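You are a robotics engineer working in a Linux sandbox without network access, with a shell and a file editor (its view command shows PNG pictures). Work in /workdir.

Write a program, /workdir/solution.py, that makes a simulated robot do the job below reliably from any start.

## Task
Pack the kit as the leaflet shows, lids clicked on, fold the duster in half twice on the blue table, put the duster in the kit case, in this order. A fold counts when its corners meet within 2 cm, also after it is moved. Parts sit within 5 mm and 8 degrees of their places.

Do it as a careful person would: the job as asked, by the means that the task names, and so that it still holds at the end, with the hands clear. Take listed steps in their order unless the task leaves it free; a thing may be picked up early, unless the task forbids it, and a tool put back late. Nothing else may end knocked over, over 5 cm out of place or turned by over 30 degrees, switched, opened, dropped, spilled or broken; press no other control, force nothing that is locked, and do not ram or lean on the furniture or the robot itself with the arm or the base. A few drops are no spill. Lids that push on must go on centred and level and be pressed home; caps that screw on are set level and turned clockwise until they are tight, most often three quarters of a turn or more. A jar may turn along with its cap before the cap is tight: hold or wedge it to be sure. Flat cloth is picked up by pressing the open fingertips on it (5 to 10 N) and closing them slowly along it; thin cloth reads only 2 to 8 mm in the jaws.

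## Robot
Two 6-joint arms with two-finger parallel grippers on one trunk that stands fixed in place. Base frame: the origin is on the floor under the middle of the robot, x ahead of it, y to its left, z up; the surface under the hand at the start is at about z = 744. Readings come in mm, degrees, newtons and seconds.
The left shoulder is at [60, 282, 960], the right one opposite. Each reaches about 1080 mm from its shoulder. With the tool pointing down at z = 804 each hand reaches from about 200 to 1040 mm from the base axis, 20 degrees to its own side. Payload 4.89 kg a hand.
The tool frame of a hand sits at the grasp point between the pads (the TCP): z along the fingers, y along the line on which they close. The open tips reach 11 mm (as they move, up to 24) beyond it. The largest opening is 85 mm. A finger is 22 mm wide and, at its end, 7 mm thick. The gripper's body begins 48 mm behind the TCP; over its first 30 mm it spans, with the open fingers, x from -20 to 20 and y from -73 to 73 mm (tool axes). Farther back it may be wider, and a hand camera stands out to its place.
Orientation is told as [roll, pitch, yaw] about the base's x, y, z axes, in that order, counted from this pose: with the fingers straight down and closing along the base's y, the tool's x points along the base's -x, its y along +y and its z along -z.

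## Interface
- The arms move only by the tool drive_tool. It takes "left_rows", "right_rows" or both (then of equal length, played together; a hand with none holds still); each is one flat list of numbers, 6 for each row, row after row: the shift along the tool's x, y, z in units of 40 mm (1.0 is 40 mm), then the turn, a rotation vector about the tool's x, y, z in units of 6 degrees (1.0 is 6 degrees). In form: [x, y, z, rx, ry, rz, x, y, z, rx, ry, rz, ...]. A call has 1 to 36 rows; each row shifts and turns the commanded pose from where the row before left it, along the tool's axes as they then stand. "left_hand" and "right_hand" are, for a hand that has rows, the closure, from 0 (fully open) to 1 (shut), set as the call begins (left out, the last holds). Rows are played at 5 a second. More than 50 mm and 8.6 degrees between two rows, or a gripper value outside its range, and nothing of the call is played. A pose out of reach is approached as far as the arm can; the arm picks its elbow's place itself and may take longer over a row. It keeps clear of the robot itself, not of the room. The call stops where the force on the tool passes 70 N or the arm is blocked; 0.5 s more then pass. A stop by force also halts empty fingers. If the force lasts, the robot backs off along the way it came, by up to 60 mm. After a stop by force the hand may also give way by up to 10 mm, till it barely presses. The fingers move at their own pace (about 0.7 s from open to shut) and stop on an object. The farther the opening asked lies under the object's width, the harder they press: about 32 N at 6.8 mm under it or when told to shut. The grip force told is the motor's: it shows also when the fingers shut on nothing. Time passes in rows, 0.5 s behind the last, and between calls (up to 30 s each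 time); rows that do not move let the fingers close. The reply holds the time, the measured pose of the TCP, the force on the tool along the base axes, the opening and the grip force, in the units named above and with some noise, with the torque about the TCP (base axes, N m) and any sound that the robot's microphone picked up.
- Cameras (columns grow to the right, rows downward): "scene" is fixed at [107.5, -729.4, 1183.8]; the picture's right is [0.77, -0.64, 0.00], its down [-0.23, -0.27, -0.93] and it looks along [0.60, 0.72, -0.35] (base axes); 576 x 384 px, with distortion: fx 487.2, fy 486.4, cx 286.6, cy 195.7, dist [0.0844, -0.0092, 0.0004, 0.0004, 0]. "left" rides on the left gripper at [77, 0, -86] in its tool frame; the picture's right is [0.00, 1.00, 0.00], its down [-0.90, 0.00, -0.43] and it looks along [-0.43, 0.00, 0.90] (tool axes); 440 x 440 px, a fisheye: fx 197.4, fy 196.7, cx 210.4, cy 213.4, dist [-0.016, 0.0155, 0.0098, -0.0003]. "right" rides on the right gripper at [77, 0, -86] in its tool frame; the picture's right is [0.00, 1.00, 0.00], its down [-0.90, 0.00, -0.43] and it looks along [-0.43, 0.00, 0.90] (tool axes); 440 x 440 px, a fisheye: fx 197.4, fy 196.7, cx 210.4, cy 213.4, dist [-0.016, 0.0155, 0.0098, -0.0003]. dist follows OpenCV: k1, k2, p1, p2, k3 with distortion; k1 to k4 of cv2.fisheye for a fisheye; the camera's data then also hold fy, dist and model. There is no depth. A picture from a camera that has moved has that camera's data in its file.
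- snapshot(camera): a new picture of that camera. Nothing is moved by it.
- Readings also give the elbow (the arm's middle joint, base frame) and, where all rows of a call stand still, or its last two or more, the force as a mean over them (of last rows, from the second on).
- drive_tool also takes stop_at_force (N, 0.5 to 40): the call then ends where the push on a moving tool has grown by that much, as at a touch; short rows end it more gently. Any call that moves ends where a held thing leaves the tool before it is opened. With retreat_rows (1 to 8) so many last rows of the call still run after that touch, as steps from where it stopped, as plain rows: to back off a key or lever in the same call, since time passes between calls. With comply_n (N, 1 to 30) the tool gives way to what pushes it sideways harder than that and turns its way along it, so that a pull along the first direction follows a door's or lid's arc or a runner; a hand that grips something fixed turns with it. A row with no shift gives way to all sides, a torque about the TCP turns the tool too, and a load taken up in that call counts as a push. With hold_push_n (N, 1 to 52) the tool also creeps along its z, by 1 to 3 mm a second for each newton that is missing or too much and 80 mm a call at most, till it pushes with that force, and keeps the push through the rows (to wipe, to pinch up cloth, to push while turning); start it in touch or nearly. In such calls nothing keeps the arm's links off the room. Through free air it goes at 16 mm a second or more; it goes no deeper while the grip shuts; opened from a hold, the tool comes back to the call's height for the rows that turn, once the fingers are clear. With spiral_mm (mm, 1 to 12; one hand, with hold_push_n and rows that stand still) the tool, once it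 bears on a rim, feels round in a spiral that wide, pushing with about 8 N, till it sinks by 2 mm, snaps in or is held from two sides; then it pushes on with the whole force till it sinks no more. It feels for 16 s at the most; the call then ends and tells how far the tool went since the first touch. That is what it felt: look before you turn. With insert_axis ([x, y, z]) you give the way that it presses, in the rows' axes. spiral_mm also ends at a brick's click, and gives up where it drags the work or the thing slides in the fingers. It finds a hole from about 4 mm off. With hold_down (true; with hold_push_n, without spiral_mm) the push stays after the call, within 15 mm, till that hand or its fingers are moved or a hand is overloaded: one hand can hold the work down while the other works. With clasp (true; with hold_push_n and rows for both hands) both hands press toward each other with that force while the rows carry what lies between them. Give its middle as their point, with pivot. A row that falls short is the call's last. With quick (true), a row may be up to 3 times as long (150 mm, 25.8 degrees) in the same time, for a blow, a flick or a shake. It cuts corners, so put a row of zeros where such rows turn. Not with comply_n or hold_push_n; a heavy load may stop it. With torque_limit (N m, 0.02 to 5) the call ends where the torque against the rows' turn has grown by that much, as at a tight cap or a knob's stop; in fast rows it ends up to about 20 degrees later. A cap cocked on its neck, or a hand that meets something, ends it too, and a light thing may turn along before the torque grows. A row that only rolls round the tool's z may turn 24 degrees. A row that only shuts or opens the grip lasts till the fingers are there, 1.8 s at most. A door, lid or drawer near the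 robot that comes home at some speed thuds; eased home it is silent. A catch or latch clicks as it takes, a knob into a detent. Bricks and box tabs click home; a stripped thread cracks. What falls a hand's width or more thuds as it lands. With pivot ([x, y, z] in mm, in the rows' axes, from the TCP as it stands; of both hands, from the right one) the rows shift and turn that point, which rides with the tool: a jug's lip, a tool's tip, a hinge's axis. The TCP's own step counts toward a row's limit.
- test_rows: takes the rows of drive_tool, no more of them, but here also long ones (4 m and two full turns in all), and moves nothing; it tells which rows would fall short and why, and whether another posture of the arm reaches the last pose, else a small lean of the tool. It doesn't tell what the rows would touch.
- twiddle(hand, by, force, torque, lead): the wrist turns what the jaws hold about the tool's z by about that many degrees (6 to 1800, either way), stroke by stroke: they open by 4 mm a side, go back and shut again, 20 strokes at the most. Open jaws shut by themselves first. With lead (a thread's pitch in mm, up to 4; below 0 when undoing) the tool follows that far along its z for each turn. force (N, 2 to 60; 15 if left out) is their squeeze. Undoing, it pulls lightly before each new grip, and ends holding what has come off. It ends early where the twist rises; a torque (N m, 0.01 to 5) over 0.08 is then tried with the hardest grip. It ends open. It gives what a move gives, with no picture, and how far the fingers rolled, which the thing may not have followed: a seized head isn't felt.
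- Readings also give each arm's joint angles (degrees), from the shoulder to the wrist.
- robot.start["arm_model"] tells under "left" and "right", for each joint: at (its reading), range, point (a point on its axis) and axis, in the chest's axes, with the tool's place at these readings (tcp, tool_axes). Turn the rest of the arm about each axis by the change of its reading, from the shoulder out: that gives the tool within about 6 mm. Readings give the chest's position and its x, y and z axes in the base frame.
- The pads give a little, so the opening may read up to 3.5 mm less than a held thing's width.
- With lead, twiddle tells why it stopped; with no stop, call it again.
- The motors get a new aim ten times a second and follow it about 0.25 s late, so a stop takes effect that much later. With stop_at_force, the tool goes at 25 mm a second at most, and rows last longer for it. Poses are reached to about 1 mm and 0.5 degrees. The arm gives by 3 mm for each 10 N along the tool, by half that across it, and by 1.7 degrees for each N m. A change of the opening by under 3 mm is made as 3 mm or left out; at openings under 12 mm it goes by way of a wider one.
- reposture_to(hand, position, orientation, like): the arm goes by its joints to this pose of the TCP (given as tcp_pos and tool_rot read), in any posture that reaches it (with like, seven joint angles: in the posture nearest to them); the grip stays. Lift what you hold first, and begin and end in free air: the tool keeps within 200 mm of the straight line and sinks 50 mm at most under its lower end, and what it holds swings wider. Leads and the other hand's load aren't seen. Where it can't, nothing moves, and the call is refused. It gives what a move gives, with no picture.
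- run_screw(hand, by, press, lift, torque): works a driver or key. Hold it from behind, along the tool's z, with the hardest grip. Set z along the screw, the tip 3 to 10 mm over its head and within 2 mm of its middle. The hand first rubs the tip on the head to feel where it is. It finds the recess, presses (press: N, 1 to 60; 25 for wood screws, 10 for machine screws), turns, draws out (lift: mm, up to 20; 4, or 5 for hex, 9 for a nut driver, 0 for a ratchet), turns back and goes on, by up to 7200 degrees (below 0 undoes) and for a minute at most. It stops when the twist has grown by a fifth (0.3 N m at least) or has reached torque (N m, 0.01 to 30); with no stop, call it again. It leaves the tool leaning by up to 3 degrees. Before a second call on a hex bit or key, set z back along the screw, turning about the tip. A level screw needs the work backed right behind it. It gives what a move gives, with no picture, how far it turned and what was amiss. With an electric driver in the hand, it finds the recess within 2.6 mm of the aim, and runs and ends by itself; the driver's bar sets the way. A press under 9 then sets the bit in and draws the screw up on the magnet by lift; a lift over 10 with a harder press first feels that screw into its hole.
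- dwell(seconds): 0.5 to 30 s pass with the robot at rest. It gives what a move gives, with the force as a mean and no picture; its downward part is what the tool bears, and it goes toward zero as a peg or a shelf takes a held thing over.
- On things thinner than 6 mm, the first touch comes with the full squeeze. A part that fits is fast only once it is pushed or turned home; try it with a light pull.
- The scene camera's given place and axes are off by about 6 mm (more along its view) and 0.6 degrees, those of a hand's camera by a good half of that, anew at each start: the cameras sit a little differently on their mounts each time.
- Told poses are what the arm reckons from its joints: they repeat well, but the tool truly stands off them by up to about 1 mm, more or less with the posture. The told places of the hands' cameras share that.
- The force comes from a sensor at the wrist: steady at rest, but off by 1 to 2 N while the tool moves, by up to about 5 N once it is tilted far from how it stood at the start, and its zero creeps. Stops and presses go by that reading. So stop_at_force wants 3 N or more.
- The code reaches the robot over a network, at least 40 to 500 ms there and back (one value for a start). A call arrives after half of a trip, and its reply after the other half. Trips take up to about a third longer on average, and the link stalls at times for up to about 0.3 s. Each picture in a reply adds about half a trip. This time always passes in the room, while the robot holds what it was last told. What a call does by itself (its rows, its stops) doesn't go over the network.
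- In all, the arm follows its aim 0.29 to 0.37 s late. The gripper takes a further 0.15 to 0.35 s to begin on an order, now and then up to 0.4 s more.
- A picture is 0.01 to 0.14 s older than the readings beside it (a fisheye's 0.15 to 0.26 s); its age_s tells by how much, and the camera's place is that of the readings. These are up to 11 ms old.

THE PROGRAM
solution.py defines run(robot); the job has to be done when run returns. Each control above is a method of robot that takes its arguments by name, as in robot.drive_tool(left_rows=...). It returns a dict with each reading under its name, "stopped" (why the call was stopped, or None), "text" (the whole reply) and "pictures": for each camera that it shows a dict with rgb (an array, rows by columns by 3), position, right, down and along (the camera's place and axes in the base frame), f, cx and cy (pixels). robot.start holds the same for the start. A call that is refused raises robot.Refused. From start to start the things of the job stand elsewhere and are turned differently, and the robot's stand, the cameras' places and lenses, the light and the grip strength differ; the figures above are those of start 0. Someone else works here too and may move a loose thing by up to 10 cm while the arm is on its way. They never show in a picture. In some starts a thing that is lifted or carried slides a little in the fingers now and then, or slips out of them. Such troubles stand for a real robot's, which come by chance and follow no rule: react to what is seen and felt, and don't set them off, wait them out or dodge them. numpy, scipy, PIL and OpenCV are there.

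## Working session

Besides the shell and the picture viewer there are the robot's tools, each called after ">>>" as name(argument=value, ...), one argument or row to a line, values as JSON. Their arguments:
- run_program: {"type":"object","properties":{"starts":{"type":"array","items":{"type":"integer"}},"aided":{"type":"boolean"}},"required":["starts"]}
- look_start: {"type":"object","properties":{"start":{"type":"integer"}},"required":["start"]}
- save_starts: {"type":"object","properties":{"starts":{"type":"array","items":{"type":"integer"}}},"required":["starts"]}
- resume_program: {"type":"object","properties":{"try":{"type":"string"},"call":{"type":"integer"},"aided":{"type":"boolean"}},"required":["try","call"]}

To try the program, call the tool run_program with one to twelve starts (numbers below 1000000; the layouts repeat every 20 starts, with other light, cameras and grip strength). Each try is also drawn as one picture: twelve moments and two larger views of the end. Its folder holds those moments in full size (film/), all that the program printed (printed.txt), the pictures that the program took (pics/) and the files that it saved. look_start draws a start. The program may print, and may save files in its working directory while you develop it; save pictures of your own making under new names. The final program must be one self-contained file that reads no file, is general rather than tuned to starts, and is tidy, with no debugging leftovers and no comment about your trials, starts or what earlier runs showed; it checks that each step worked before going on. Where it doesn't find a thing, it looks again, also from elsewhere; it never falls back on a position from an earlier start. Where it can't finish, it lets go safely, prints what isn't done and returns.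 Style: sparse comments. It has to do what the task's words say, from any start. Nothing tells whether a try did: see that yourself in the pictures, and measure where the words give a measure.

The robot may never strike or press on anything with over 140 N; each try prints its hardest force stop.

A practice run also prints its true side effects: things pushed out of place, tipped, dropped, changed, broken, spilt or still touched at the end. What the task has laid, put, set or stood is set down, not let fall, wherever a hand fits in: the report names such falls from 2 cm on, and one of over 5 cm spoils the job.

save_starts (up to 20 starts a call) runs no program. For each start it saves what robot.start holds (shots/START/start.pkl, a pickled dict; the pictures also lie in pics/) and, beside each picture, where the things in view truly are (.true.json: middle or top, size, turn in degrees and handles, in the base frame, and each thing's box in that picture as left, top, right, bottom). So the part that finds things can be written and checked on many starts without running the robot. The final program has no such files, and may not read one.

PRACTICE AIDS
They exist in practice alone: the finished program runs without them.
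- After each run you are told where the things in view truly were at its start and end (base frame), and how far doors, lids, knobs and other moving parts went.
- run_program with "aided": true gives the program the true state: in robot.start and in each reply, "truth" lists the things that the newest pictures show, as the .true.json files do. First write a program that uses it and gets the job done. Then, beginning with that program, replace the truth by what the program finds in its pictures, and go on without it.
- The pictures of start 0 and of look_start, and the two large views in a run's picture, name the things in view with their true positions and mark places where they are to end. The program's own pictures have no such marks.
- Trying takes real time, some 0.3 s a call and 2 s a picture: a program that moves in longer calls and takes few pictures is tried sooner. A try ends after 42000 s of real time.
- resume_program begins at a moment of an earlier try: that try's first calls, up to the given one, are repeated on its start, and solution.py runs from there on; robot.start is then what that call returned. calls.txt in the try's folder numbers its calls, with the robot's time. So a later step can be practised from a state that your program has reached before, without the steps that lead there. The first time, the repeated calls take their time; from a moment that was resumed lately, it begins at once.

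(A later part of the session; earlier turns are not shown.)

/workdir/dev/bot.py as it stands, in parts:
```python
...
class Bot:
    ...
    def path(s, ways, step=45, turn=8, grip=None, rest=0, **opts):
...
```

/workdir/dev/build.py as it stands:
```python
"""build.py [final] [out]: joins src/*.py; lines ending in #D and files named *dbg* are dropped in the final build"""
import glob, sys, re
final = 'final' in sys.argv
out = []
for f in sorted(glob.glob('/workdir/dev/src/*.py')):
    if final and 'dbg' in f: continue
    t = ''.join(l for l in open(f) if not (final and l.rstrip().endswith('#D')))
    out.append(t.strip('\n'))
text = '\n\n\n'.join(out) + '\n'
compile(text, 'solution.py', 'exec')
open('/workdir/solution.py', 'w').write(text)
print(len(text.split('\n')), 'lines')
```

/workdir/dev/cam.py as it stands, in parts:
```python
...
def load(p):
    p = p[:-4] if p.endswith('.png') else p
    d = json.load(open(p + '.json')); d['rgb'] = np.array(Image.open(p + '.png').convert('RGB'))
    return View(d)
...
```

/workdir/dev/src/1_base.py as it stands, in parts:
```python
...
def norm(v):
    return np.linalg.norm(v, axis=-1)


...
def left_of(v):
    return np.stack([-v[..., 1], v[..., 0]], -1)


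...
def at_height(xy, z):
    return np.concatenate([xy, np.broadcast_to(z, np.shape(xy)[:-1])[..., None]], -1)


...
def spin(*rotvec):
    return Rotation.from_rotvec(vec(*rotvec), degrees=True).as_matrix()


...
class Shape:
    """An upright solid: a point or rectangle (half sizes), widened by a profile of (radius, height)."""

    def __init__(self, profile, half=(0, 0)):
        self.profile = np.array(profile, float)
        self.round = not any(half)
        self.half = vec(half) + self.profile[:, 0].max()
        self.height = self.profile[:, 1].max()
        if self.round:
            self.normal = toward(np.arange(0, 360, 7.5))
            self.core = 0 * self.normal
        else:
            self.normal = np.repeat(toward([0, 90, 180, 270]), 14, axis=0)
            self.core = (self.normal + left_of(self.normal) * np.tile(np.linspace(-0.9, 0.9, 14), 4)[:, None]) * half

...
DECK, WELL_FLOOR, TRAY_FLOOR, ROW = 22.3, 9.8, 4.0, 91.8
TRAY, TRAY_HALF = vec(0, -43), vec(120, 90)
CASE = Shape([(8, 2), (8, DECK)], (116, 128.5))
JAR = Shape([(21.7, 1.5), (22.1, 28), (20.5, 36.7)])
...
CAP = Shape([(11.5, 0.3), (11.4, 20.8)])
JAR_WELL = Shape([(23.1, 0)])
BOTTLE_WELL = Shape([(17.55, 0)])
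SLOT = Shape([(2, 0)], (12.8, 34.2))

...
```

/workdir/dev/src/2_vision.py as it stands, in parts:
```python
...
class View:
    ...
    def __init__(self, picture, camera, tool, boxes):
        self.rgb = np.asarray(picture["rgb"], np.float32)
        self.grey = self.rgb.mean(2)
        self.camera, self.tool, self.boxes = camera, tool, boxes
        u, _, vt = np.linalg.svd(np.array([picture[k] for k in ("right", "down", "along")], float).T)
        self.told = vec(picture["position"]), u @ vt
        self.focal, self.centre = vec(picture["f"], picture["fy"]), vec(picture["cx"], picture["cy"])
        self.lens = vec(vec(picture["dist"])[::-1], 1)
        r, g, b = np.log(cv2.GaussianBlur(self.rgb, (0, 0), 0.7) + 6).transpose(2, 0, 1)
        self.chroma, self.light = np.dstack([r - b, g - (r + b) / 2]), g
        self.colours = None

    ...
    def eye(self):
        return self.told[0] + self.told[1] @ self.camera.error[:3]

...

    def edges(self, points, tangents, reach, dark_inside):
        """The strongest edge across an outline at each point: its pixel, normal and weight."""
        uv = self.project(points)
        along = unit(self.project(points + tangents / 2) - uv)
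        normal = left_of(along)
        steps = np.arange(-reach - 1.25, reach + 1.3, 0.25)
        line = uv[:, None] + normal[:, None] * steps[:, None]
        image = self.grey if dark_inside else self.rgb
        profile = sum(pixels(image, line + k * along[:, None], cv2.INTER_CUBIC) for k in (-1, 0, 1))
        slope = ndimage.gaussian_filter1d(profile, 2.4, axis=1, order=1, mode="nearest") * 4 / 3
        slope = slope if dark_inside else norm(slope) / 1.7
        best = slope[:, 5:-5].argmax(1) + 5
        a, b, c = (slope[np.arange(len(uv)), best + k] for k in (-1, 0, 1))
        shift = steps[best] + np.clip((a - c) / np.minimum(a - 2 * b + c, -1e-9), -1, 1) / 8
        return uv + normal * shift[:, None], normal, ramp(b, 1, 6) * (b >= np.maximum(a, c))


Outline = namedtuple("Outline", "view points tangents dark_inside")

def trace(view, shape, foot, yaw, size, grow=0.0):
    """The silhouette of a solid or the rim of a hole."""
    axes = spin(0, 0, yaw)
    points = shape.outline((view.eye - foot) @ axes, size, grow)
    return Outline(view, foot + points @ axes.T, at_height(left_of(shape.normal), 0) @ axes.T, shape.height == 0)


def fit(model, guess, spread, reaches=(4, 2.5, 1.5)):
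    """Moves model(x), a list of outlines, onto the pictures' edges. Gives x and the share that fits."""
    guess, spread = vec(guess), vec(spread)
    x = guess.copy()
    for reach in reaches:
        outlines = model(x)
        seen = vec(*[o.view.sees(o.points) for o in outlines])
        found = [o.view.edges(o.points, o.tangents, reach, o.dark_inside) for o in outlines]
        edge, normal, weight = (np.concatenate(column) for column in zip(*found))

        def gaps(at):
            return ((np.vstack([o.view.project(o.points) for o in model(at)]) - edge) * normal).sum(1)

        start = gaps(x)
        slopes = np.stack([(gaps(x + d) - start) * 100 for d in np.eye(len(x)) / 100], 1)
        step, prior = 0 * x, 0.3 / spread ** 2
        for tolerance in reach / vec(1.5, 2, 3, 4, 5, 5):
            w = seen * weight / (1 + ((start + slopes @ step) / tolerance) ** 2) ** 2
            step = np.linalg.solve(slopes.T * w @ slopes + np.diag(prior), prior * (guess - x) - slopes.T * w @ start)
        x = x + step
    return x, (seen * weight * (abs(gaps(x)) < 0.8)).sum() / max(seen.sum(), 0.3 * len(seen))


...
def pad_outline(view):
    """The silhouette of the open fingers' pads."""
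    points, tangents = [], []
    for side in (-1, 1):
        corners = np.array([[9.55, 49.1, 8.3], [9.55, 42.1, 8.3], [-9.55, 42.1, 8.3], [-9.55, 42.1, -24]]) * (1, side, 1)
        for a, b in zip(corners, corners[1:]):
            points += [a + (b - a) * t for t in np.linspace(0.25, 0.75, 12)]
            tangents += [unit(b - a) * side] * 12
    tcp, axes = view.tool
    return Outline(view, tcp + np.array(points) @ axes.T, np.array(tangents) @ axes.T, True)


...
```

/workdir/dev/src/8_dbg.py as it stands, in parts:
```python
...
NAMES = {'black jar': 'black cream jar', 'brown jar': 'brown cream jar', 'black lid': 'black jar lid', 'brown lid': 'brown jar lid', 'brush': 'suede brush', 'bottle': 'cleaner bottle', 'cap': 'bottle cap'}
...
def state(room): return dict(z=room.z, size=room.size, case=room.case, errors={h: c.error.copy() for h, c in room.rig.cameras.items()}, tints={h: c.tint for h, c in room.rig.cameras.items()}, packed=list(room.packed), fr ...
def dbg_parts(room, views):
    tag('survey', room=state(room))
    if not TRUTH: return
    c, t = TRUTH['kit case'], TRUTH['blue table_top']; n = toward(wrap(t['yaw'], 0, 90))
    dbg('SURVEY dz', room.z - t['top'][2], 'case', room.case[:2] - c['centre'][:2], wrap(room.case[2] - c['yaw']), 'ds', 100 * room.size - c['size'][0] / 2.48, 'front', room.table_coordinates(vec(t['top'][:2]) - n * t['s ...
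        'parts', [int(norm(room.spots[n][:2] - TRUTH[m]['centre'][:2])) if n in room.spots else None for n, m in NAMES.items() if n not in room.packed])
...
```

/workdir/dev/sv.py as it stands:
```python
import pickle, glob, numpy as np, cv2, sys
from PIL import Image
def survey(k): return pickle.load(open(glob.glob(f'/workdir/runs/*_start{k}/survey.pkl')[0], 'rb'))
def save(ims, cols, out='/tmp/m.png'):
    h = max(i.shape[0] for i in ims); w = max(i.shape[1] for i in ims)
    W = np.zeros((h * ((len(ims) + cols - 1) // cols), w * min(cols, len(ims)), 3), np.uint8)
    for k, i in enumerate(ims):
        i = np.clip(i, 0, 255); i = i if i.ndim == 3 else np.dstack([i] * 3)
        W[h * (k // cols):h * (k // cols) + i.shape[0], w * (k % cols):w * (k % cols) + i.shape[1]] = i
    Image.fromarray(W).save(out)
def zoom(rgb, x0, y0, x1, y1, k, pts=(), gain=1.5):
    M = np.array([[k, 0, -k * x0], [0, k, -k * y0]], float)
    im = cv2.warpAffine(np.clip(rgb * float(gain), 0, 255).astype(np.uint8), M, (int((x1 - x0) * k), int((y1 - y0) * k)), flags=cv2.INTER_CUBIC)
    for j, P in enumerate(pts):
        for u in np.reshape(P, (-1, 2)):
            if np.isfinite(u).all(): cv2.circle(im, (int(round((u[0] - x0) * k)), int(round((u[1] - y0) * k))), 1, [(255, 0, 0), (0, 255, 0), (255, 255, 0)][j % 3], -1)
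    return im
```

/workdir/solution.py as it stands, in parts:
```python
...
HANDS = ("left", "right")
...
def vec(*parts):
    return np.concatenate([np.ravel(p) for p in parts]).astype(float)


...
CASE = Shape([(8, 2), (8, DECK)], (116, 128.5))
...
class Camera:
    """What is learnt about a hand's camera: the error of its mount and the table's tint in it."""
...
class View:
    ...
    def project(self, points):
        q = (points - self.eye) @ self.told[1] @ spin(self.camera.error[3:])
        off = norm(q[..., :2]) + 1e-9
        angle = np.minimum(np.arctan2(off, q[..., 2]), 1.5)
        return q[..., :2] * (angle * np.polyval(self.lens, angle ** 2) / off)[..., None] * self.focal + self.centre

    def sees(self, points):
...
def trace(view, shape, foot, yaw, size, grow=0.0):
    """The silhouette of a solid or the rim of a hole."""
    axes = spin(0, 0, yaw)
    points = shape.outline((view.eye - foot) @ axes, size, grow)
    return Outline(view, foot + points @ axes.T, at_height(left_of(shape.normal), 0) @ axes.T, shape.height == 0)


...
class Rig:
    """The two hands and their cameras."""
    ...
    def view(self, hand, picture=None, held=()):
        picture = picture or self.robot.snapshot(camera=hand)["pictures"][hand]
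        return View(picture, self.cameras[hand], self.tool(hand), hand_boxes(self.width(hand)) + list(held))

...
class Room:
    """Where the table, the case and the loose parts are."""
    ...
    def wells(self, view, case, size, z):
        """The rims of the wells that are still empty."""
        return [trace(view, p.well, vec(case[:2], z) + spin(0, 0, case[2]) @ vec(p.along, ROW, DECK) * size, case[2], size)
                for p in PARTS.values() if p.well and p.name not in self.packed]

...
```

```bash
cd /workdir
for k in 28 29 30 31 32 33 34 35 36 37 38 39; do grep -m1 SURVEY runs/024_start$k/log.txt; done; grep -h -B3 -A1 "left the tool" runs/024_start*/log.txt | grep -v TROUBLE| cut -c1-150; grep -h HELD runs/024_start3[479]/log.txt | tr '\n' ';'
```

```text
SURVEY dz 0.44 case [0.1  0.93] -0.27 ds 0.1 front [3.84 1.85] 0.31 715.54 1315.07 parts [2, 3, 2, 0, 2, None, 3]
SURVEY dz 0.13 case [-0.14 -0.28] 0.43 ds -0.26 front [1.77 4.11] 0.52 716.45 1306.51 parts [1, 0, 1, 2, 2, 0, 3]
SURVEY dz 1.17 case [ 0.62 -0.82] -0.36 ds -0.11 front [1.68 2.29] 0.03 718.06 1315.08 parts [1, 0, 3, 1, 2, 3, 2]
SURVEY dz 2.14 case [0.54 0.01] -0.31 ds 0.21 front [ 2.71 -1.78] -0.39 717.46 1327.92 parts [0, 3, 1, 0, 0, 4, 2]
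SURVEY dz 1.67 case [-0.45  0.1 ] 0.24 ds -0.33 front [ 8.47 -4.5 ] 0.01 721.07 1312.54 parts [4, 1, 5, 1, 3, None, 4]
SURVEY dz 6.4 case [-0.29 -0.41] 0.37 ds -0.15 front [ 5.11 -0.76] 0.28 720.88 1335.41 parts [6, 10, 1, 4, 346, 6, 2]
SURVEY dz 1.27 case [ 0.57 -0.23] -0.0 ds -0.13 front [5.54 1.2 ] -0.38 719.74 1331.75 parts [1, 0, 2, 1, 2, None, 4]
SURVEY dz 1.61 case [-0.03  0.87] -0.0 ds 0.09 front [13.88 -4.23] -0.43 721.86 1310.4 parts [4, 2, 2, 2, 4, None, 2]
SURVEY dz 1.23 case [-0.04 -0.68] -0.52 ds -0.15 front [5.63 0.01] 0.48 721.86 1317.21 parts [2, 0, 1, 1, 1, 6, 2]
SURVEY dz 0.16 case [-0.26 -0.22] 0.23 ds 0.14 front [3.49 0.57] 0.16 721.07 1315.35 parts [0, 2, 2, 0, 0, 1, 5]
SURVEY dz 1.25 case [-0.64  0.28] 0.04 ds 0.19 front [ 3.76 -6.93] -0.24 716.93 1313.06 parts [2, 2, 3, 1, 23, None, 2]
SURVEY dz 1.85 case [0.72 0.28] -0.49 ds -0.24 front [10.65 -2.31] -0.99 720.66 1332.78 parts [2, 1, 0, 1, 1, 4, 1]
    72.3 stop_at_f=8.00 r [577.7, -36.7, 777.1] [-0.2, -0.1, 24.8] F[0.1, 0.0, 0.4] w66.9
    73.9 right_han=0.56 r [577.6, -36.6, 777.2] [-0.2, -0.1, 24.8] F[0.0, 0.0, 0.8] w47.3
width 0.13
    75.7 r [581.8, -87.9, 848.3] [0.1, -0.3, 13.9] F[0.1, 0.3, -0.2] w36.7 stopped in row 5 (right hand): the held thing left the tool; the commanded 
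    77.1 l [426.3, 638.2, 1073.0] [-0.1, 0.2, 0.4] F[0.4, -0.1, -0.2] w85.1 r [582.0, -88.1, 961.9] [0.0, -0.3, 13.9] F[0.0, 0.0, 0.0] w36.7
--
    488.4 stop_at_f=8.00 r [573.7, 151.7, 801.6] [-0.2, 0.1, 37.5] F[1.1, 0.2, 0.7] w55.2
    490.8 right_han=0.70 r [573.8, 151.7, 801.9] [-0.3, 0.0, 37.5] F[1.0, 0.5, 0.9] w33.6
width -1.62
    492.5 r [577.5, 99.3, 877.2] [0.2, -0.1, 29.5] F[0.5, 0.5, -0.2] w25.2 stopped in row 5 (right hand): the held thing left the tool; the commanded 
    493.7 l [429.1, 640.2, 1072.4] [0.1, 0.2, 0.0] F[0.2, -0.1, 0.4] w85.1 r [577.5, 99.3, 960.5] [0.1, -0.1, 29.4] F[1.0, 0.0, -0.3] w25.2
--
    521.9 stop_at_f=8.00 r [582.4, 240.7, 798.5] [-0.2, 0.2, 42.8] F[-0.9, -0.3, 0.1] w56.5
    524.0 right_han=0.69 r [582.4, 240.7, 798.9] [-0.2, 0.2, 42.8] F[-0.8, -0.2, 0.3] w34.5
width -1.74
    525.8 r [602.9, 119.2, 875.6] [0.0, -0.2, 17.0] F[0.2, -1.0, 0.7] w26.0 stopped in row 7 (right hand): the held thing left the tool; the commanded
    526.9 l [428.1, 638.8, 1067.2] [0.0, 0.0, 0.3] F[-0.3, -0.3, 0.0] w45.5 r [603.0, 119.3, 956.8] [-0.1, -0.2, 17.0] F[-0.3, 0.1, 0.3] w26.0
--
    105.6 stop_at_f=8.00 r [530.3, -93.9, 772.9] [0.4, -0.1, 20.9] F[-0.3, 0.0, 0.3] w66.3
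    107.0 right_han=0.58 r [530.4, -93.9, 773.2] [0.4, -0.1, 20.9] F[0.0, -0.2, 0.7] w46.0
width 0.3
    109.1 r [613.1, -257.8, 843.9] [0.3, -0.3, 58.3] F[-0.2, 0.0, -0.1] w35.1 stopped in row 8 (right hand): the held thing left the tool; the command
    110.5 l [427.5, 639.5, 1067.7] [-0.1, -0.1, 0.5] F[0.1, 0.2, 0.2] w54.9 r [612.8, -258.0, 958.8] [0.2, -0.3, 58.3] F[-0.3, -0.2, 0.0] w35.1
HELD black jar [1.1  0.18 1.81] 0;HELD brown jar [ 0.65 -0.51  1.69] 0;HELD black lid [ 0.39 -0.5   1.5 ] 0;HELD black lid [ 1.34 -0.35  1.6 ] 0;HELD brown lid [ 1.68 -0.56  0.79] 0;HELD brush [1.31 0.47 5.55] 0;HELD black jar [ 0.59 -0.58 -0.42] 0;HELD brown jar [-0.13  0.    0.13] 0;HELD black lid [ 0.18 -0.19  0.35] 0;HELD black lid [-0.78 -0.03 -0.03] 0;HELD brown lid [1.03 0.19 5.86] 1;HELD brush [-1.16  0.34  0.03] 1;HELD black jar [0.81 0.43 2.23] 0;HELD brown jar [-0.63 -0.11  1.92] 0;HELD black lid [0.39 0.34 1.92] 0;HELD black lid [-1.32 -0.11  2.12] 0;
```

```bash
cd /workdir && python3 - <<'E'
import glob,re,collections,numpy as np
np.set_printoptions(precision=2,suppress=True,linewidth=200)
D=collections.defaultdict(list)
for f in sorted(glob.glob('runs/024_*/log.txt')):
    part=None
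    for l in open(f):
        w=l.split()
        if w and w[0] in('PICK','HELD','DONE'):
            part=re.search('jar|lid|brush|bottle|cap',l)[0]
        if w and w[0] in('PICK','HELD','DONE','high','width','pressed','track'):
            v=[float(x) for x in re.findall(r'-?\d+\.?\d*(?:e-?\d+)?',l.replace('True','1').replace('False','0'))]
            D[(w[0],part or '',w[1] if w[0]=='PICK' else '')].append(v)
            if w[0]=='HELD' and (max(map(abs,v))>2.5): print(f[9:16],l.strip())
for k in sorted(D): a=np.array(D[k]); print(k,len(a),np.median(a,0),a.min(0),a.max(0))
E
grep -B6 "did not get" runs/024_start2[89]/log.txt | cut -c18-250 | grep -v PICK | tail -9; grep -m1 -B7 "sank" runs/024_start33/log.txt | cut -c1-220
```

```text
start30 HELD black jar [ 1.08 -0.36  2.98] 0
start30 HELD black lid [ 0.34 -0.41  3.08] 0
start30 HELD brown lid [1.17 0.12 3.87] 1
start30 HELD brush [1.32 0.88 4.28] 0
start30 HELD bottle [0.93 0.44 3.87] 0
start31 HELD brown lid [0.53 0.07 2.54] 0
start31 HELD cap [0.45 0.83 1.44] 3
start32 HELD brown lid [-0.01  0.2   3.03] 1
start32 HELD brush [ 0.11 -0.36  3.87] 0
start33 HELD black jar [ 0.82 -0.09  6.67] 0
start33 HELD black lid [-0.03 -0.18  3.02] 0
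start34 HELD brush [1.31 0.47 5.55] 0
start37 HELD brown lid [1.03 0.19 5.86] 1
('DONE', 'bottle', '') 4 [-0.39 -0.17 -1.79  0.  ] [-1.1  -0.92 -3.47  0.  ] [0.2  0.52 0.29 0.  ]
('DONE', 'brush', '') 7 [-0.11  0.4  -1.75  0.  ] [-0.83 -0.49 -3.89  0.  ] [ 1.61  1.96 -0.26  0.  ]
('DONE', 'cap', '') 2 [-0.75  0.64 -1.57  0.  ] [-4.05 -0.86 -2.19  0.  ] [ 2.54  2.14 -0.96  0.  ]
('DONE', 'jar', '') 23 [ 0.14  0.11 -1.44  0.  ] [-1.43 -0.98 -6.31  0.  ] [ 1.36  1.75 -0.07  0.  ]
('DONE', 'lid', '') 14 [ 0.19 -0.1  -1.5   0.  ] [-0.76 -1.33 -3.91  0.  ] [2.46 3.79 0.84 0.  ]
('HELD', 'bottle', '') 4 [0.81 0.01 1.41 0.  ] [ 0.07 -0.67 -1.09  0.  ] [0.93 0.44 3.87 1.  ]
('HELD', 'brush', '') 7 [0.11 0.34 1.57 0.  ] [-1.16 -1.05  0.03  0.  ] [1.32 0.88 5.55 1.  ]
('HELD', 'cap', '') 2 [0.75 0.5  0.89 1.5 ] [0.45 0.17 0.33 0.  ] [1.05 0.83 1.44 3.  ]
('HELD', 'jar', '') 23 [ 0.59 -0.05  1.27  0.  ] [-1.02 -0.58 -0.42  0.  ] [1.57 0.9  6.67 1.  ]
('HELD', 'lid', '') 29 [ 0.39 -0.03  1.5   0.  ] [-1.32 -0.65 -0.09  0.  ] [1.68 0.77 5.86 1.  ]
('PICK', 'bottle', 'left') 4 [-0.42  1.75  0.88  0.96] [-0.7   1.24  0.52  0.31] [ 2.41 14.2   0.97  1.  ]
('PICK', 'bottle', 'right') 9 [-0.33  0.15  0.96  0.81] [-27.25 -17.78   0.63   0.23] [29.95  5.07  0.97  1.  ]
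('PICK', 'brush', 'left') 4 [1.46 1.82 0.97 0.71] [0.9  0.22 0.95 0.59] [2.14 2.72 0.99 0.82]
('PICK', 'brush', 'right') 7 [-0.37 -0.09  0.98  0.66] [-1.44 -1.48  0.94  0.5 ] [1.44 1.06 1.   0.86]
('PICK', 'cap', 'right') 2 [-0.3  -0.49  1.    1.  ] [-0.44 -0.57  1.    1.  ] [-0.16 -0.42  1.    1.  ]
('PICK', 'jar', 'left') 8 [1.21 1.68 1.   0.97] [-0.44 -5.95  1.    0.46] [3.42 2.73 1.   1.  ]
('PICK', 'jar', 'right') 34 [-0.32 -0.1   1.    0.98] [-1.4  -0.9   0.96  0.67] [1.35 0.97 1.   1.  ]
('PICK', 'lid', 'left') 6 [0.96 1.4  0.92 1.  ] [-0.61 -0.77  0.87  0.65] [1.73 1.63 0.95 1.  ]
('PICK', 'lid', 'right') 32 [-0.57 -0.19  0.89  0.88] [-6.5  -1.13  0.56  0.29] [0.72 1.5  0.98 1.  ]
('high', 'bottle', '') 4 [-0.22] [-0.62] [0.11]
('high', 'brush', '') 7 [-0.13] [-0.88] [4.08]
('high', 'cap', '') 2 [5.33] [4.98] [5.67]
('high', 'jar', '') 23 [-0.4] [-1.69] [13.04]
('high', 'lid', '') 29 [5.93] [0.26] [11.79]
('pressed', 'cap', '') 2 [  1.29   2.31 -12.57   0.23   0.46  -0.09   1.  ] [ -1.24   0.38 -12.62   0.12   0.43  -0.26   1.  ] [  3.82   4.23 -12.52   0.35   0.49   0.08   1.  ]
('pressed', 'lid', '') 14 [  1.17   0.43 -22.34   0.03   0.15  -0.02   1.  ] [  0.6   -1.68 -24.87  -0.27   0.    -0.3    0.  ] [  2.81   4.85 -21.94   0.4    0.62   0.33   1.  ]
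('track', '', '') 12 [-0.07  0.01 -0.01  0.87] [-0.24 -0.13 -0.09  0.82] [0.16 0.14 0.05 0.96]
('track', 'bottle', '') 10 [ 1.69 -1.02 -0.27  0.81] [-0.84 -2.16 -1.44  0.73] [2.92 1.83 1.3  0.9 ]
('track', 'brush', '') 16 [-0.01 -0.39  0.06  0.76] [-1.76 -2.54 -1.7   0.63] [4.5  1.55 1.85 0.89]
('track', 'cap', '') 2 [ 1.08 -0.15 -0.08  0.74] [-1.42 -1.75 -0.14  0.68] [ 3.58  1.46 -0.01  0.79]
('track', 'jar', '') 43 [ 0.16 -0.01 -0.02  0.8 ] [-1.22 -1.75 -0.79  0.45] [1.71 1.53 0.92 0.95]
('track', 'lid', '') 49 [ 0.1  -0.02 -0.02  0.8 ] [-1.77 -2.47 -1.52  0.52] [2.65 2.93 1.1  0.92]
('width', 'bottle', '') 16 [-1.4] [-1.74] [-1.29]
('width', 'brush', '') 22 [-0.01] [-0.14] [0.19]
('width', 'cap', '') 4 [-0.19] [-0.42] [0.04]
('width', 'jar', '') 87 [0.06] [-10.47] [0.49]
('width', 'lid', '') 85 [-0.06] [-10.28] [0.31]
log.txt:TROUBLE a hand did not get where it was sent

log.txt-track [-0.01  0.07  0.02] 0.78
log.txt-gain [('black lid', [0.76, 0.0, 0.0]), ('brown lid', [0.9, 0.0, -0.0]), ('brush', [0.92, 0.0, 0.0]), ('bottle', [0.82, 0.0, 0.0]), ('cap', [0.92, 0.57, 0.45])]
log.txt-SURVEY dz 1.21 case [-0.29  0.41] -0.5 ds -0.42 front [1.53 3.32] 0.48 713.93 1303.32 parts [2, 3, 1, 5, 3]
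log.txt-    249.3 r [429.7, -638.5, 1068.4] [-0.1, 0.1, -0.3] F[0.6, -0.8, 0.1] w85.1
log.txt-    257.5 left_hand=0.19 l [914.7, -213.5, 904.7] [-1.2, -43.8, -27.8] F[-2.1, -0.9, -0.9] w69.3 left hand out of reach, approached as far as the arm can: row 34 (row 34: joint 3 at its end (1 is at the shou
log.txt-    258.5 left_hand=0.19 l [914.7, -213.4, 904.5] [-1.2, -43.9, -27.8] F[-2.5, -0.7, -1.1] w69.3 left hand out of reach, approached as far as the arm can: row 1 (row 1: joint 3 at its end (1 is at the should
log.txt:TROUBLE a hand did not get where it was sent
width -0.16
  #29 right
track [0.46 0.41 0.03] 0.84
HELD black lid [0.9  0.35 0.84] 0
    162.4 r [752.8, -102.4, 832.8] [0.1, -0.2, -15.0] F[-0.1, 0.0, 0.4] w48.1
    164.6 stop_at_f=4.00 r [753.3, -101.0, 816.9] [0.1, -0.3, -14.9] F[-0.5, 0.8, 1.5] w48.1 stopped in row 8 (right hand): the force on the tool changed by as much as was asked; the commanded pose now l
high 5.87
    175.8 hold_push=10.00 spiral_mm=4.00 r [755.9, -105.3, 810.1] [0.5, 0.1, -15.2] F[-0.5, 0.3, 2.1] w47.6 the right tool went since the first touch: [2.5, -4.1, -6.8] stopped in row 3 (right hand): it sank and bears ag
```

```bash
cd /workdir/dev && cat > off.py <<'E'
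"""offline access to runs/X/shots.pkl"""
import sys, glob, pickle, os, time; sys.path[:0]=['/workdir','/workdir/dev']
import solution as S_
from solution import *
from sv import save, zoom
S_.dbg=lambda *a: None
def loud(): S_.dbg=lambda *a: print('  ',*a)
def shots(run,k): return pickle.load(open(f'/workdir/runs/{run:03d}_start{k}/shots.pkl','rb'))
def starts(run): return sorted(int(d.split('start')[-1]) for d in glob.glob(f'/workdir/runs/{run:03d}_start*'))
def room_at(SH,i):
    st=next((s['room'] for s in SH[i::-1] if 'room' in s),None) or next(s['room'] for s in SH if 'room' in s)
    rig=Rig.__new__(Rig); rig.cameras={h:Camera() for h in HANDS}; room=Room.__new__(Room); room.rig=rig; room.packer='right'
    for h in HANDS: rig.cameras[h].error=st['errors'][h].copy(); rig.cameras[h].tint=st['tints'][h]
    room.__dict__.update(st); return room
def view_of(room,s,**k):
    room.rig.now=s['now']; return room.rig.view(s['hand'],s['pic'],**k)
E
cat > /tmp/a.py <<'E'
from off import *
ims=[]
for k in (37,38):
    SH=shots(24,k); L=open(f'/workdir/runs/024_start{k}/log.txt').read().split('\n')
    j=next(i for i,l in enumerate(L) if 'case is not' in l); i=int(L[j-2].split()[0][1:]); print(L[j-1])
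    room=room_at(SH,i); v=view_of(room,SH[i])
    O=room.wells(v,room.case,room.size,room.z)+[trace(v,CASE,vec(room.case[:2],room.z),room.case[2],room.size)]
    P=np.vstack([o.points for o in O]); ims.append(zoom(v.rgb,0,0,440,440,1.3,[v.project(P[v.sees(P)])]))
save(ims,2)
E
python3 /tmp/a.py 2>&1 || (cp /tmp/a.py a.py; python3 a.py)
```

```text
Traceback (most recent call last):
  File "/tmp/a.py", line 1, in <module>
    from off import *
ModuleNotFoundError: No module named 'off'
track [0.58 1.15 0.54] 0.45
track [0.16 1.24 0.4 ] 0.46
```

View /tmp/m.png

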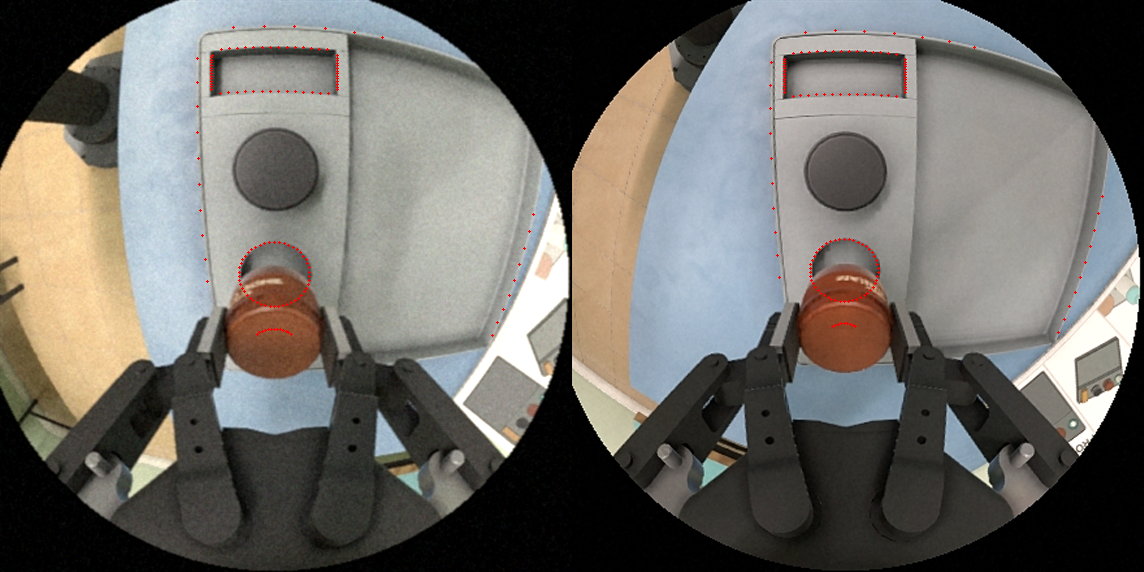

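```bash
cd /workdir/dev && cat > a.py <<'E'
from off import *
R={}
rows=[]
for k in starts(24):
    SH=shots(24,k); room=room_at(SH,10); T=SH[10]['T']; V=[view_of(room,s) for s in SH[2:11]]
    cams=list(room.rig.cameras.values()); z=T['blue table_top']['top'][2]; e0=[c.error.copy() for c in cams]
    def model(x):
        cams[0].error,cams[1].error=x[4:10],x[10:]
        return [o for v in V for o in room.wells(v,x[:3],x[3]/100,z)+[pad_outline(v)]]
    x,sh=fit(model,vec(room.case,room.size*100,*e0),(8,8,3,3)+2*(4,4,4,1,1,1),(4,3,2,1.5,1.5))
    print(k,'dz %.1f'%(room.z-z),x[4:10],x[10:],'%.2f'%sh, 'pads',[round(fit(lambda x:[pad_outline(v) for v in V if v.camera is c],[0],[1],(1.5,))[1],2) for c in cams])
    room.case,room.size,room.z=x[:3],x[3]/100,z; R[k]=state(room)
    for v in V[6:]:
        A=spin(0,0,x[2]); o=trace(v,Shape([(8,DECK)],(116,128.5)),vec(x[:2],z),x[2],room.size)
        e,n,w=v.edges(o.points,o.tangents,4,False); N=at_height(CASE.normal,0)@A.T
        g=((e-v.project(o.points))*n).sum(1)/((v.project(o.points+N)-v.project(o.points))*n).sum(1)/room.size
        sl=((o.points-v.eye)*N).sum(1)/(v.eye[2]-o.points[:,2]); m=v.sees(o.points)&(w>.5)
        rows+=list(zip(sl[m],g[m],(np.arange(56)//14)[m]))
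pickle.dump(R,open('cal24.pkl','wb'))
a=np.array(rows)
for lo in np.arange(-.2,1.2,.2):
    print('%.1f'%lo,[ (round(float(np.median(a[m,1])),1),int(m.sum())) if m.any() else None for s in range(4) for m in [(a[:,0]>=lo)&(a[:,0]<lo+.2)&(a[:,2]==s)]])
E
python3 a.py
```

```text
28 dz 0.4 [ 5.96 -3.72 -3.3   0.13 -0.38 -0.27] [ 1.73 -2.55 -4.3  -0.46 -0.17 -0.19] 0.98 pads [np.float64(0.0), np.float64(0.0)]
29 dz 0.1 [ 6.1  -1.41  0.98  0.26  0.09  0.2 ] [-2.31  1.3  -7.64 -0.06  0.24  0.14] 0.99 pads [np.float64(0.0), np.float64(0.0)]
30 dz 1.2 [-0.28 -2.32 -8.41 -0.05  0.62 -0.31] [-2.12  0.6   3.69 -0.2  -0.07  0.42] 0.99 pads [np.float64(0.0), np.float64(0.0)]
31 dz 2.1 [ 3.37 -4.32 -6.93 -0.41  0.14 -0.26] [-0.42  3.01 -1.75  0.15  0.12 -0.22] 0.98 pads [np.float64(0.0), np.float64(0.0)]
32 dz 1.7 [ 1.31 -2.61 -2.59 -0.32  0.35  0.08] [ 1.21 -0.6  -0.57 -0.17  0.32 -0.12] 0.95 pads [np.float64(0.0), np.float64(0.0)]
33 dz 6.4 [-5.24 -5.5  15.2  -0.53 -0.66 -0.76] [ 2.58 -0.74 -1.74 -0.24  0.07  0.07] 0.94 pads [np.float64(0.0), np.float64(0.0)]
34 dz 1.3 [ 3.8  -1.   -4.12 -0.24 -0.07  0.  ] [ 3.64  1.67 -4.8  -0.17  0.15  0.15] 0.98 pads [np.float64(0.0), np.float64(0.0)]
35 dz 1.6 [ 6.99  0.28 -8.74 -0.54  0.1  -0.12] [-0.44  1.41 -0.93 -0.02  0.09  0.23] 0.97 pads [np.float64(0.0), np.float64(0.0)]
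36 dz 1.2 [ 0.27  1.21 -6.73 -0.56  0.36  0.27] [-3.43  1.24 -0.4   0.18  0.18  0.34] 0.99 pads [np.float64(0.0), np.float64(0.0)]
37 dz 0.2 [ 1.38 -6.94  0.24 -0.31 -0.14 -0.1 ] [ 0.47  1.9  -3.99  0.06  0.21  0.29] 0.98 pads [np.float64(0.0), np.float64(0.0)]
38 dz 1.3 [ 4.92  2.78 -1.05 -0.24  0.39  0.06] [ 1.16  3.8  -4.64  0.09  0.14  0.25] 0.97 pads [np.float64(0.0), np.float64(0.0)]
39 dz 1.8 [ 0.68 -5.29 -5.71 -0.37  0.03 -0.14] [ 2.85  3.65  5.98  0.03 -0.04  0.31] 0.99 pads [np.float64(0.0), np.float64(0.0)]
-0.2 [None, (0.2, 84), None, None]
0.0 [None, (-3.1, 138), None, None]
0.2 [(-2.4, 168), (-3.2, 91), (-2.5, 193), None]
0.4 [(-1.8, 66), (0.3, 98), (-2.0, 59), (-2.7, 27)]
0.6 [(-2.0, 70), (0.4, 62), (-2.1, 75), (-2.3, 102)]
0.8 [(-2.3, 31), None, (-2.4, 19), (-2.6, 79)]
1.0 [None, None, None, (-1.9, 90)]
```

```bash
cd /workdir/dev && python3 - <<'E'
t=open('src/2_vision.py').read()
t=t.replace('''    def edges(self, points, tangents, reach, dark_inside):
        """The strongest edge across an outline at each point: its pixel, normal and weight."""''','''    def edges(self, points, tangents, kind, reach):
        """The strongest edge across an outline at each point: its pixel, normal and weight."""''')
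t=t.replace('''        image = self.grey if dark_inside else self.rgb
''','''        image = {"hole": self.grey, "pad": self.grey, "case": self.blue, "part": self.rgb}[kind]
''')
t=t.replace("        slope = slope if dark_inside else norm(slope) / 1.7\n","        slope = norm(slope) / 1.7 if kind == \"part\" else slope\n")
t=t.replace('''        self.grey = self.rgb.mean(2)
''','''        self.grey = self.rgb.mean(2)
        self.blue = 120 * (self.rgb[..., 2] - self.rgb[..., 0]) / (self.grey + 6)
''')
t=t.replace('"view points tangents dark_inside"','"view points tangents kind"')
t=t.replace('''    return Outline(view, foot + points @ axes.T, at_height(left_of(shape.normal), 0) @ axes.T, shape.height == 0)''','''    return Outline(view, foot + points @ axes.T, at_height(left_of(shape.normal), 0) @ axes.T, shape.kind)''')
t=t.replace("seen = vec(*[o.view.sees(o.points) for o in outlines])","seen = vec(*[o.view.sees(o.points) | (o.kind == \"pad\") for o in outlines])")
t=t.replace("o.view.edges(o.points, o.tangents, reach, o.dark_inside)","o.view.edges(o.points, o.tangents, o.kind, reach)")
t=t.replace("np.array(tangents) @ axes.T, True)","np.array(tangents) @ axes.T, \"pad\")")
open('src/2_vision.py','w').write(t)
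t=open('src/1_base.py').read()
t=t.replace('''profile, half=(0, 0)):
        self.profile = np.array(profile, float)''','''profile, half=(0, 0), kind="part"):
        self.profile, self.kind = np.array(profile, float), kind''')
t=t.replace("(116, 128.5))","(116, 128.5), \"case\")").replace("Shape([(23.1, 0)])","Shape([(23.1, 0)], kind=\"hole\")").replace("Shape([(17.55, 0)])","Shape([(17.55, 0)], kind=\"hole\")").replace("(12.8, 34.2))","(12.8, 34.2), \"hole\")")
open('src/1_base.py','w').write(t)
E
python3 build.py; sed -i 's/o.tangents,4,False/o.tangents,"case",4/; s/^    room.case,room.size,room.z=x\[:3\].*/&; room.calibrate(V,(3,2,1.5)); print("   free z %.1f"%(room.z-z)); model(x); room.size=x[3]\/100/; s/round(fit/round(float(fit/; s/(1.5,))\[1\],2)/(1.5,))[1]),2)/' a.py; python3 a.py
```

```text
813 lines
28 dz 0.4 [ 0.8  -1.68 -1.08  0.26 -0.27 -0.01] [ 1.47 -2.65 -3.73 -0.46 -0.13 -0.18] 0.95 pads [0.86, 0.86]
   free z -0.5
29 dz 0.1 [ 2.13 -1.33  3.52  0.12  0.13  0.32] [-2.34  0.41 -6.93 -0.2   0.23  0.18] 0.96 pads [0.94, 0.87]
   free z -1.0
30 dz 1.2 [-1.4  -1.76 -8.45  0.01  0.69 -0.29] [-2.09  0.54  3.42 -0.22 -0.08  0.42] 0.94 pads [0.75, 0.84]
   free z 0.2
31 dz 2.1 [-0.08  0.08 -4.77 -0.11  0.17 -0.02] [-0.69  2.74 -1.5   0.11  0.16 -0.2 ] 0.93 pads [0.82, 0.85]
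   free z -0.3
32 dz 1.7 [-1.87 -1.17  4.25 -0.2   0.06  0.09] [ 0.97 -0.94 -0.55 -0.23  0.36 -0.11] 0.92 pads [0.8, 0.9]
   free z -0.2
33 dz 6.4 [-4.31 -4.75 11.5  -0.4  -0.47 -0.73] [ 2.41 -0.49 -1.47 -0.19  0.1   0.08] 0.87 pads [0.29, 0.92]
   free z 0.2
34 dz 1.3 [ 0.51 -1.54 -6.59 -0.5   0.28  0.14] [ 3.3   1.51 -4.08 -0.17  0.2   0.19] 0.91 pads [0.54, 0.87]
   free z -0.7
35 dz 1.6 [  0.29  -2.15 -15.47  -1.09   0.89   0.07] [-1.2   1.4  -1.24 -0.03  0.21  0.28] 0.90 pads [0.5, 0.92]
   free z -0.1
36 dz 1.2 [-2.2  -0.43 -4.16 -0.64  0.37  0.15] [-3.32  1.4  -0.82  0.2   0.14  0.34] 0.94 pads [0.8, 0.83]
   free z 0.4
37 dz 0.2 [-1.88 -4.97  1.45 -0.    0.02 -0.02] [ 0.06  1.35 -2.9   0.01  0.31  0.29] 0.93 pads [0.82, 0.83]
   free z -1.2
38 dz 1.3 [ 2.56  2.55  1.82 -0.28  0.32  0.18] [ 0.56  3.37 -4.16  0.04  0.24  0.26] 0.94 pads [0.89, 0.88]
   free z -0.4
39 dz 1.8 [-1.15 -2.61 -4.51 -0.08  0.08  0.01] [ 2.79  3.21  6.16 -0.04 -0.02  0.3 ] 0.94 pads [0.78, 0.85]
   free z -0.6
-0.2 [None, (0.7, 84), None, None]
0.0 [None, (0.5, 138), None, None]
0.2 [(0.3, 168), (0.6, 94), (0.4, 193), None]
0.4 [(0.5, 66), (0.9, 98), (0.7, 59), (-0.2, 27)]
0.6 [(0.7, 70), (0.9, 68), (0.7, 79), (0.2, 102)]
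0.8 [(0.9, 33), None, (0.6, 20), (0.3, 79)]
1.0 [None, None, None, (1.2, 79)]
```

```bash
cd /workdir/dev && cat > a.py <<'E'
from off import *
for k in starts(24):
    SH=shots(24,k); last={}
    for i,s in enumerate(SH):
        for n,t in s['T'].items():
            if 'centre' in t:
                c=vec(t['centre']); busy=[NAMES.get(q.get('part')) for q in SH[max(0,i-1):i+1]]
                if n in last and norm(c-last[n])>12 and (n not in busy or s['tag']==''and norm(c-last[n])<130): print(k,i,s['tag'],'t%d'%s['now']['time'],n,c-last[n],t.get('tilt'),SH[i-1]['tag'],SH[i-1].get('part'))
                last[n]=c
E
python3 a.py; grep -B8 -m1 "not in the fingers" ../runs/024_start32/log.txt | cut -c1-170;grep -B8 -m1 "not in the fingers" ../runs/024_start34/log.txt | cut -c1-170
```

```text
29 40  t220 black jar lid [55. 70.  0.] 0 pick black lid
32 22  t151 brown jar lid [-18. -37.   0.] 0 pick brown lid
32 32 pick t207 cleaner bottle [ -9. -32.   0.] 0 pick brown lid
34 26  t148 brown cream jar [-115.  -78.  -56.] 0  None
34 36  t191 brown cream jar [-27.  92.   0.] 0 pick brown jar
34 87  t498 cleaner bottle [-39. -51. -29.] 90 pick bottle
37 16  t78 brown cream jar [  20. -186.  -60.] 0  None
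37 27  t127 brown cream jar [ 126. -174.  -61.] 0  None
37 38  t182 brown cream jar [  19. -184.  -60.] 0  None
37 75  t531 cleaner bottle [ 21.  27. -30.] 90 pick bottle
38 16 pick t126 cleaner bottle [ 38. -71.   0.] 0 pick brown jar
38 18  t150 brown cream jar [ -82. -115.  -60.] 0  None
38 29  t208 brown cream jar [ 111. -142.  -60.] 0  None
38 40  t267 brown cream jar [ -82. -116.  -61.] 0  None
38 51  t324 brown cream jar [  98. -149.  -60.] 0  None
39 41  t273 black cream jar [-124.   42.  -10.] 0 put black lid
    138.2 r [429.9, -640.8, 1067.8] [-0.2, -0.3, 0.3] F[0.2, 0.1, -0.3] w85.2
    141.4 left_hand=0.20 l [688.0, 458.3, 881.3] [0.3, 0.1, 15.6] F[0.4, -0.2, 0.1] w67.6
  #21 left
PICK left brown lid [1.73 1.43] 0.92 1.0
    143.6 l [630.7, 442.8, 778.2] [-0.4, -0.2, 16.1] F[0.3, -0.8, 0.5] w67.6
    145.2 stop_at_f=8.00 l [630.2, 442.4, 760.5] [-0.3, 0.1, 15.6] F[-1.6, -1.7, 5.7] w68.4
    146.7 left_hand=0.56 l [631.9, 441.6, 765.9] [-0.9, -0.3, 15.6] F[1.2, -5.8, 17.3] w39.6
width -8.19
TROUBLE the brown lid is not in the fingers
SURVEY dz 2.2 case [ 0.46 -0.33] -0.1 ds -0.29 front [ 2.8 -3. ] -0.33 720.04 1315.72 parts [3, 3, 1, 1, 2, 5]
    180.8 right_han=0.21 r [551.6, -614.0, 889.8] [0.4, 0.0, -27.5] F[0.4, 0.1, 0.4] w66.9
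  #35 right
PICK right brown jar [-0.8  -0.54] 1.0 1.0
    183.2 r [500.8, -583.2, 809.9] [-0.1, 0.1, -27.4] F[0.0, 0.0, 0.5] w66.9
    185.4 stop_at_f=8.00 r [500.5, -584.2, 778.2] [-0.1, 0.1, -27.4] F[0.2, -0.3, 0.4] w66.9
    187.1 right_han=0.56 r [500.5, -584.3, 778.2] [-0.1, 0.1, -26.9] F[0.2, -0.3, 0.4] w36.7
width -10.47
TROUBLE the brown jar is not in the fingers
```

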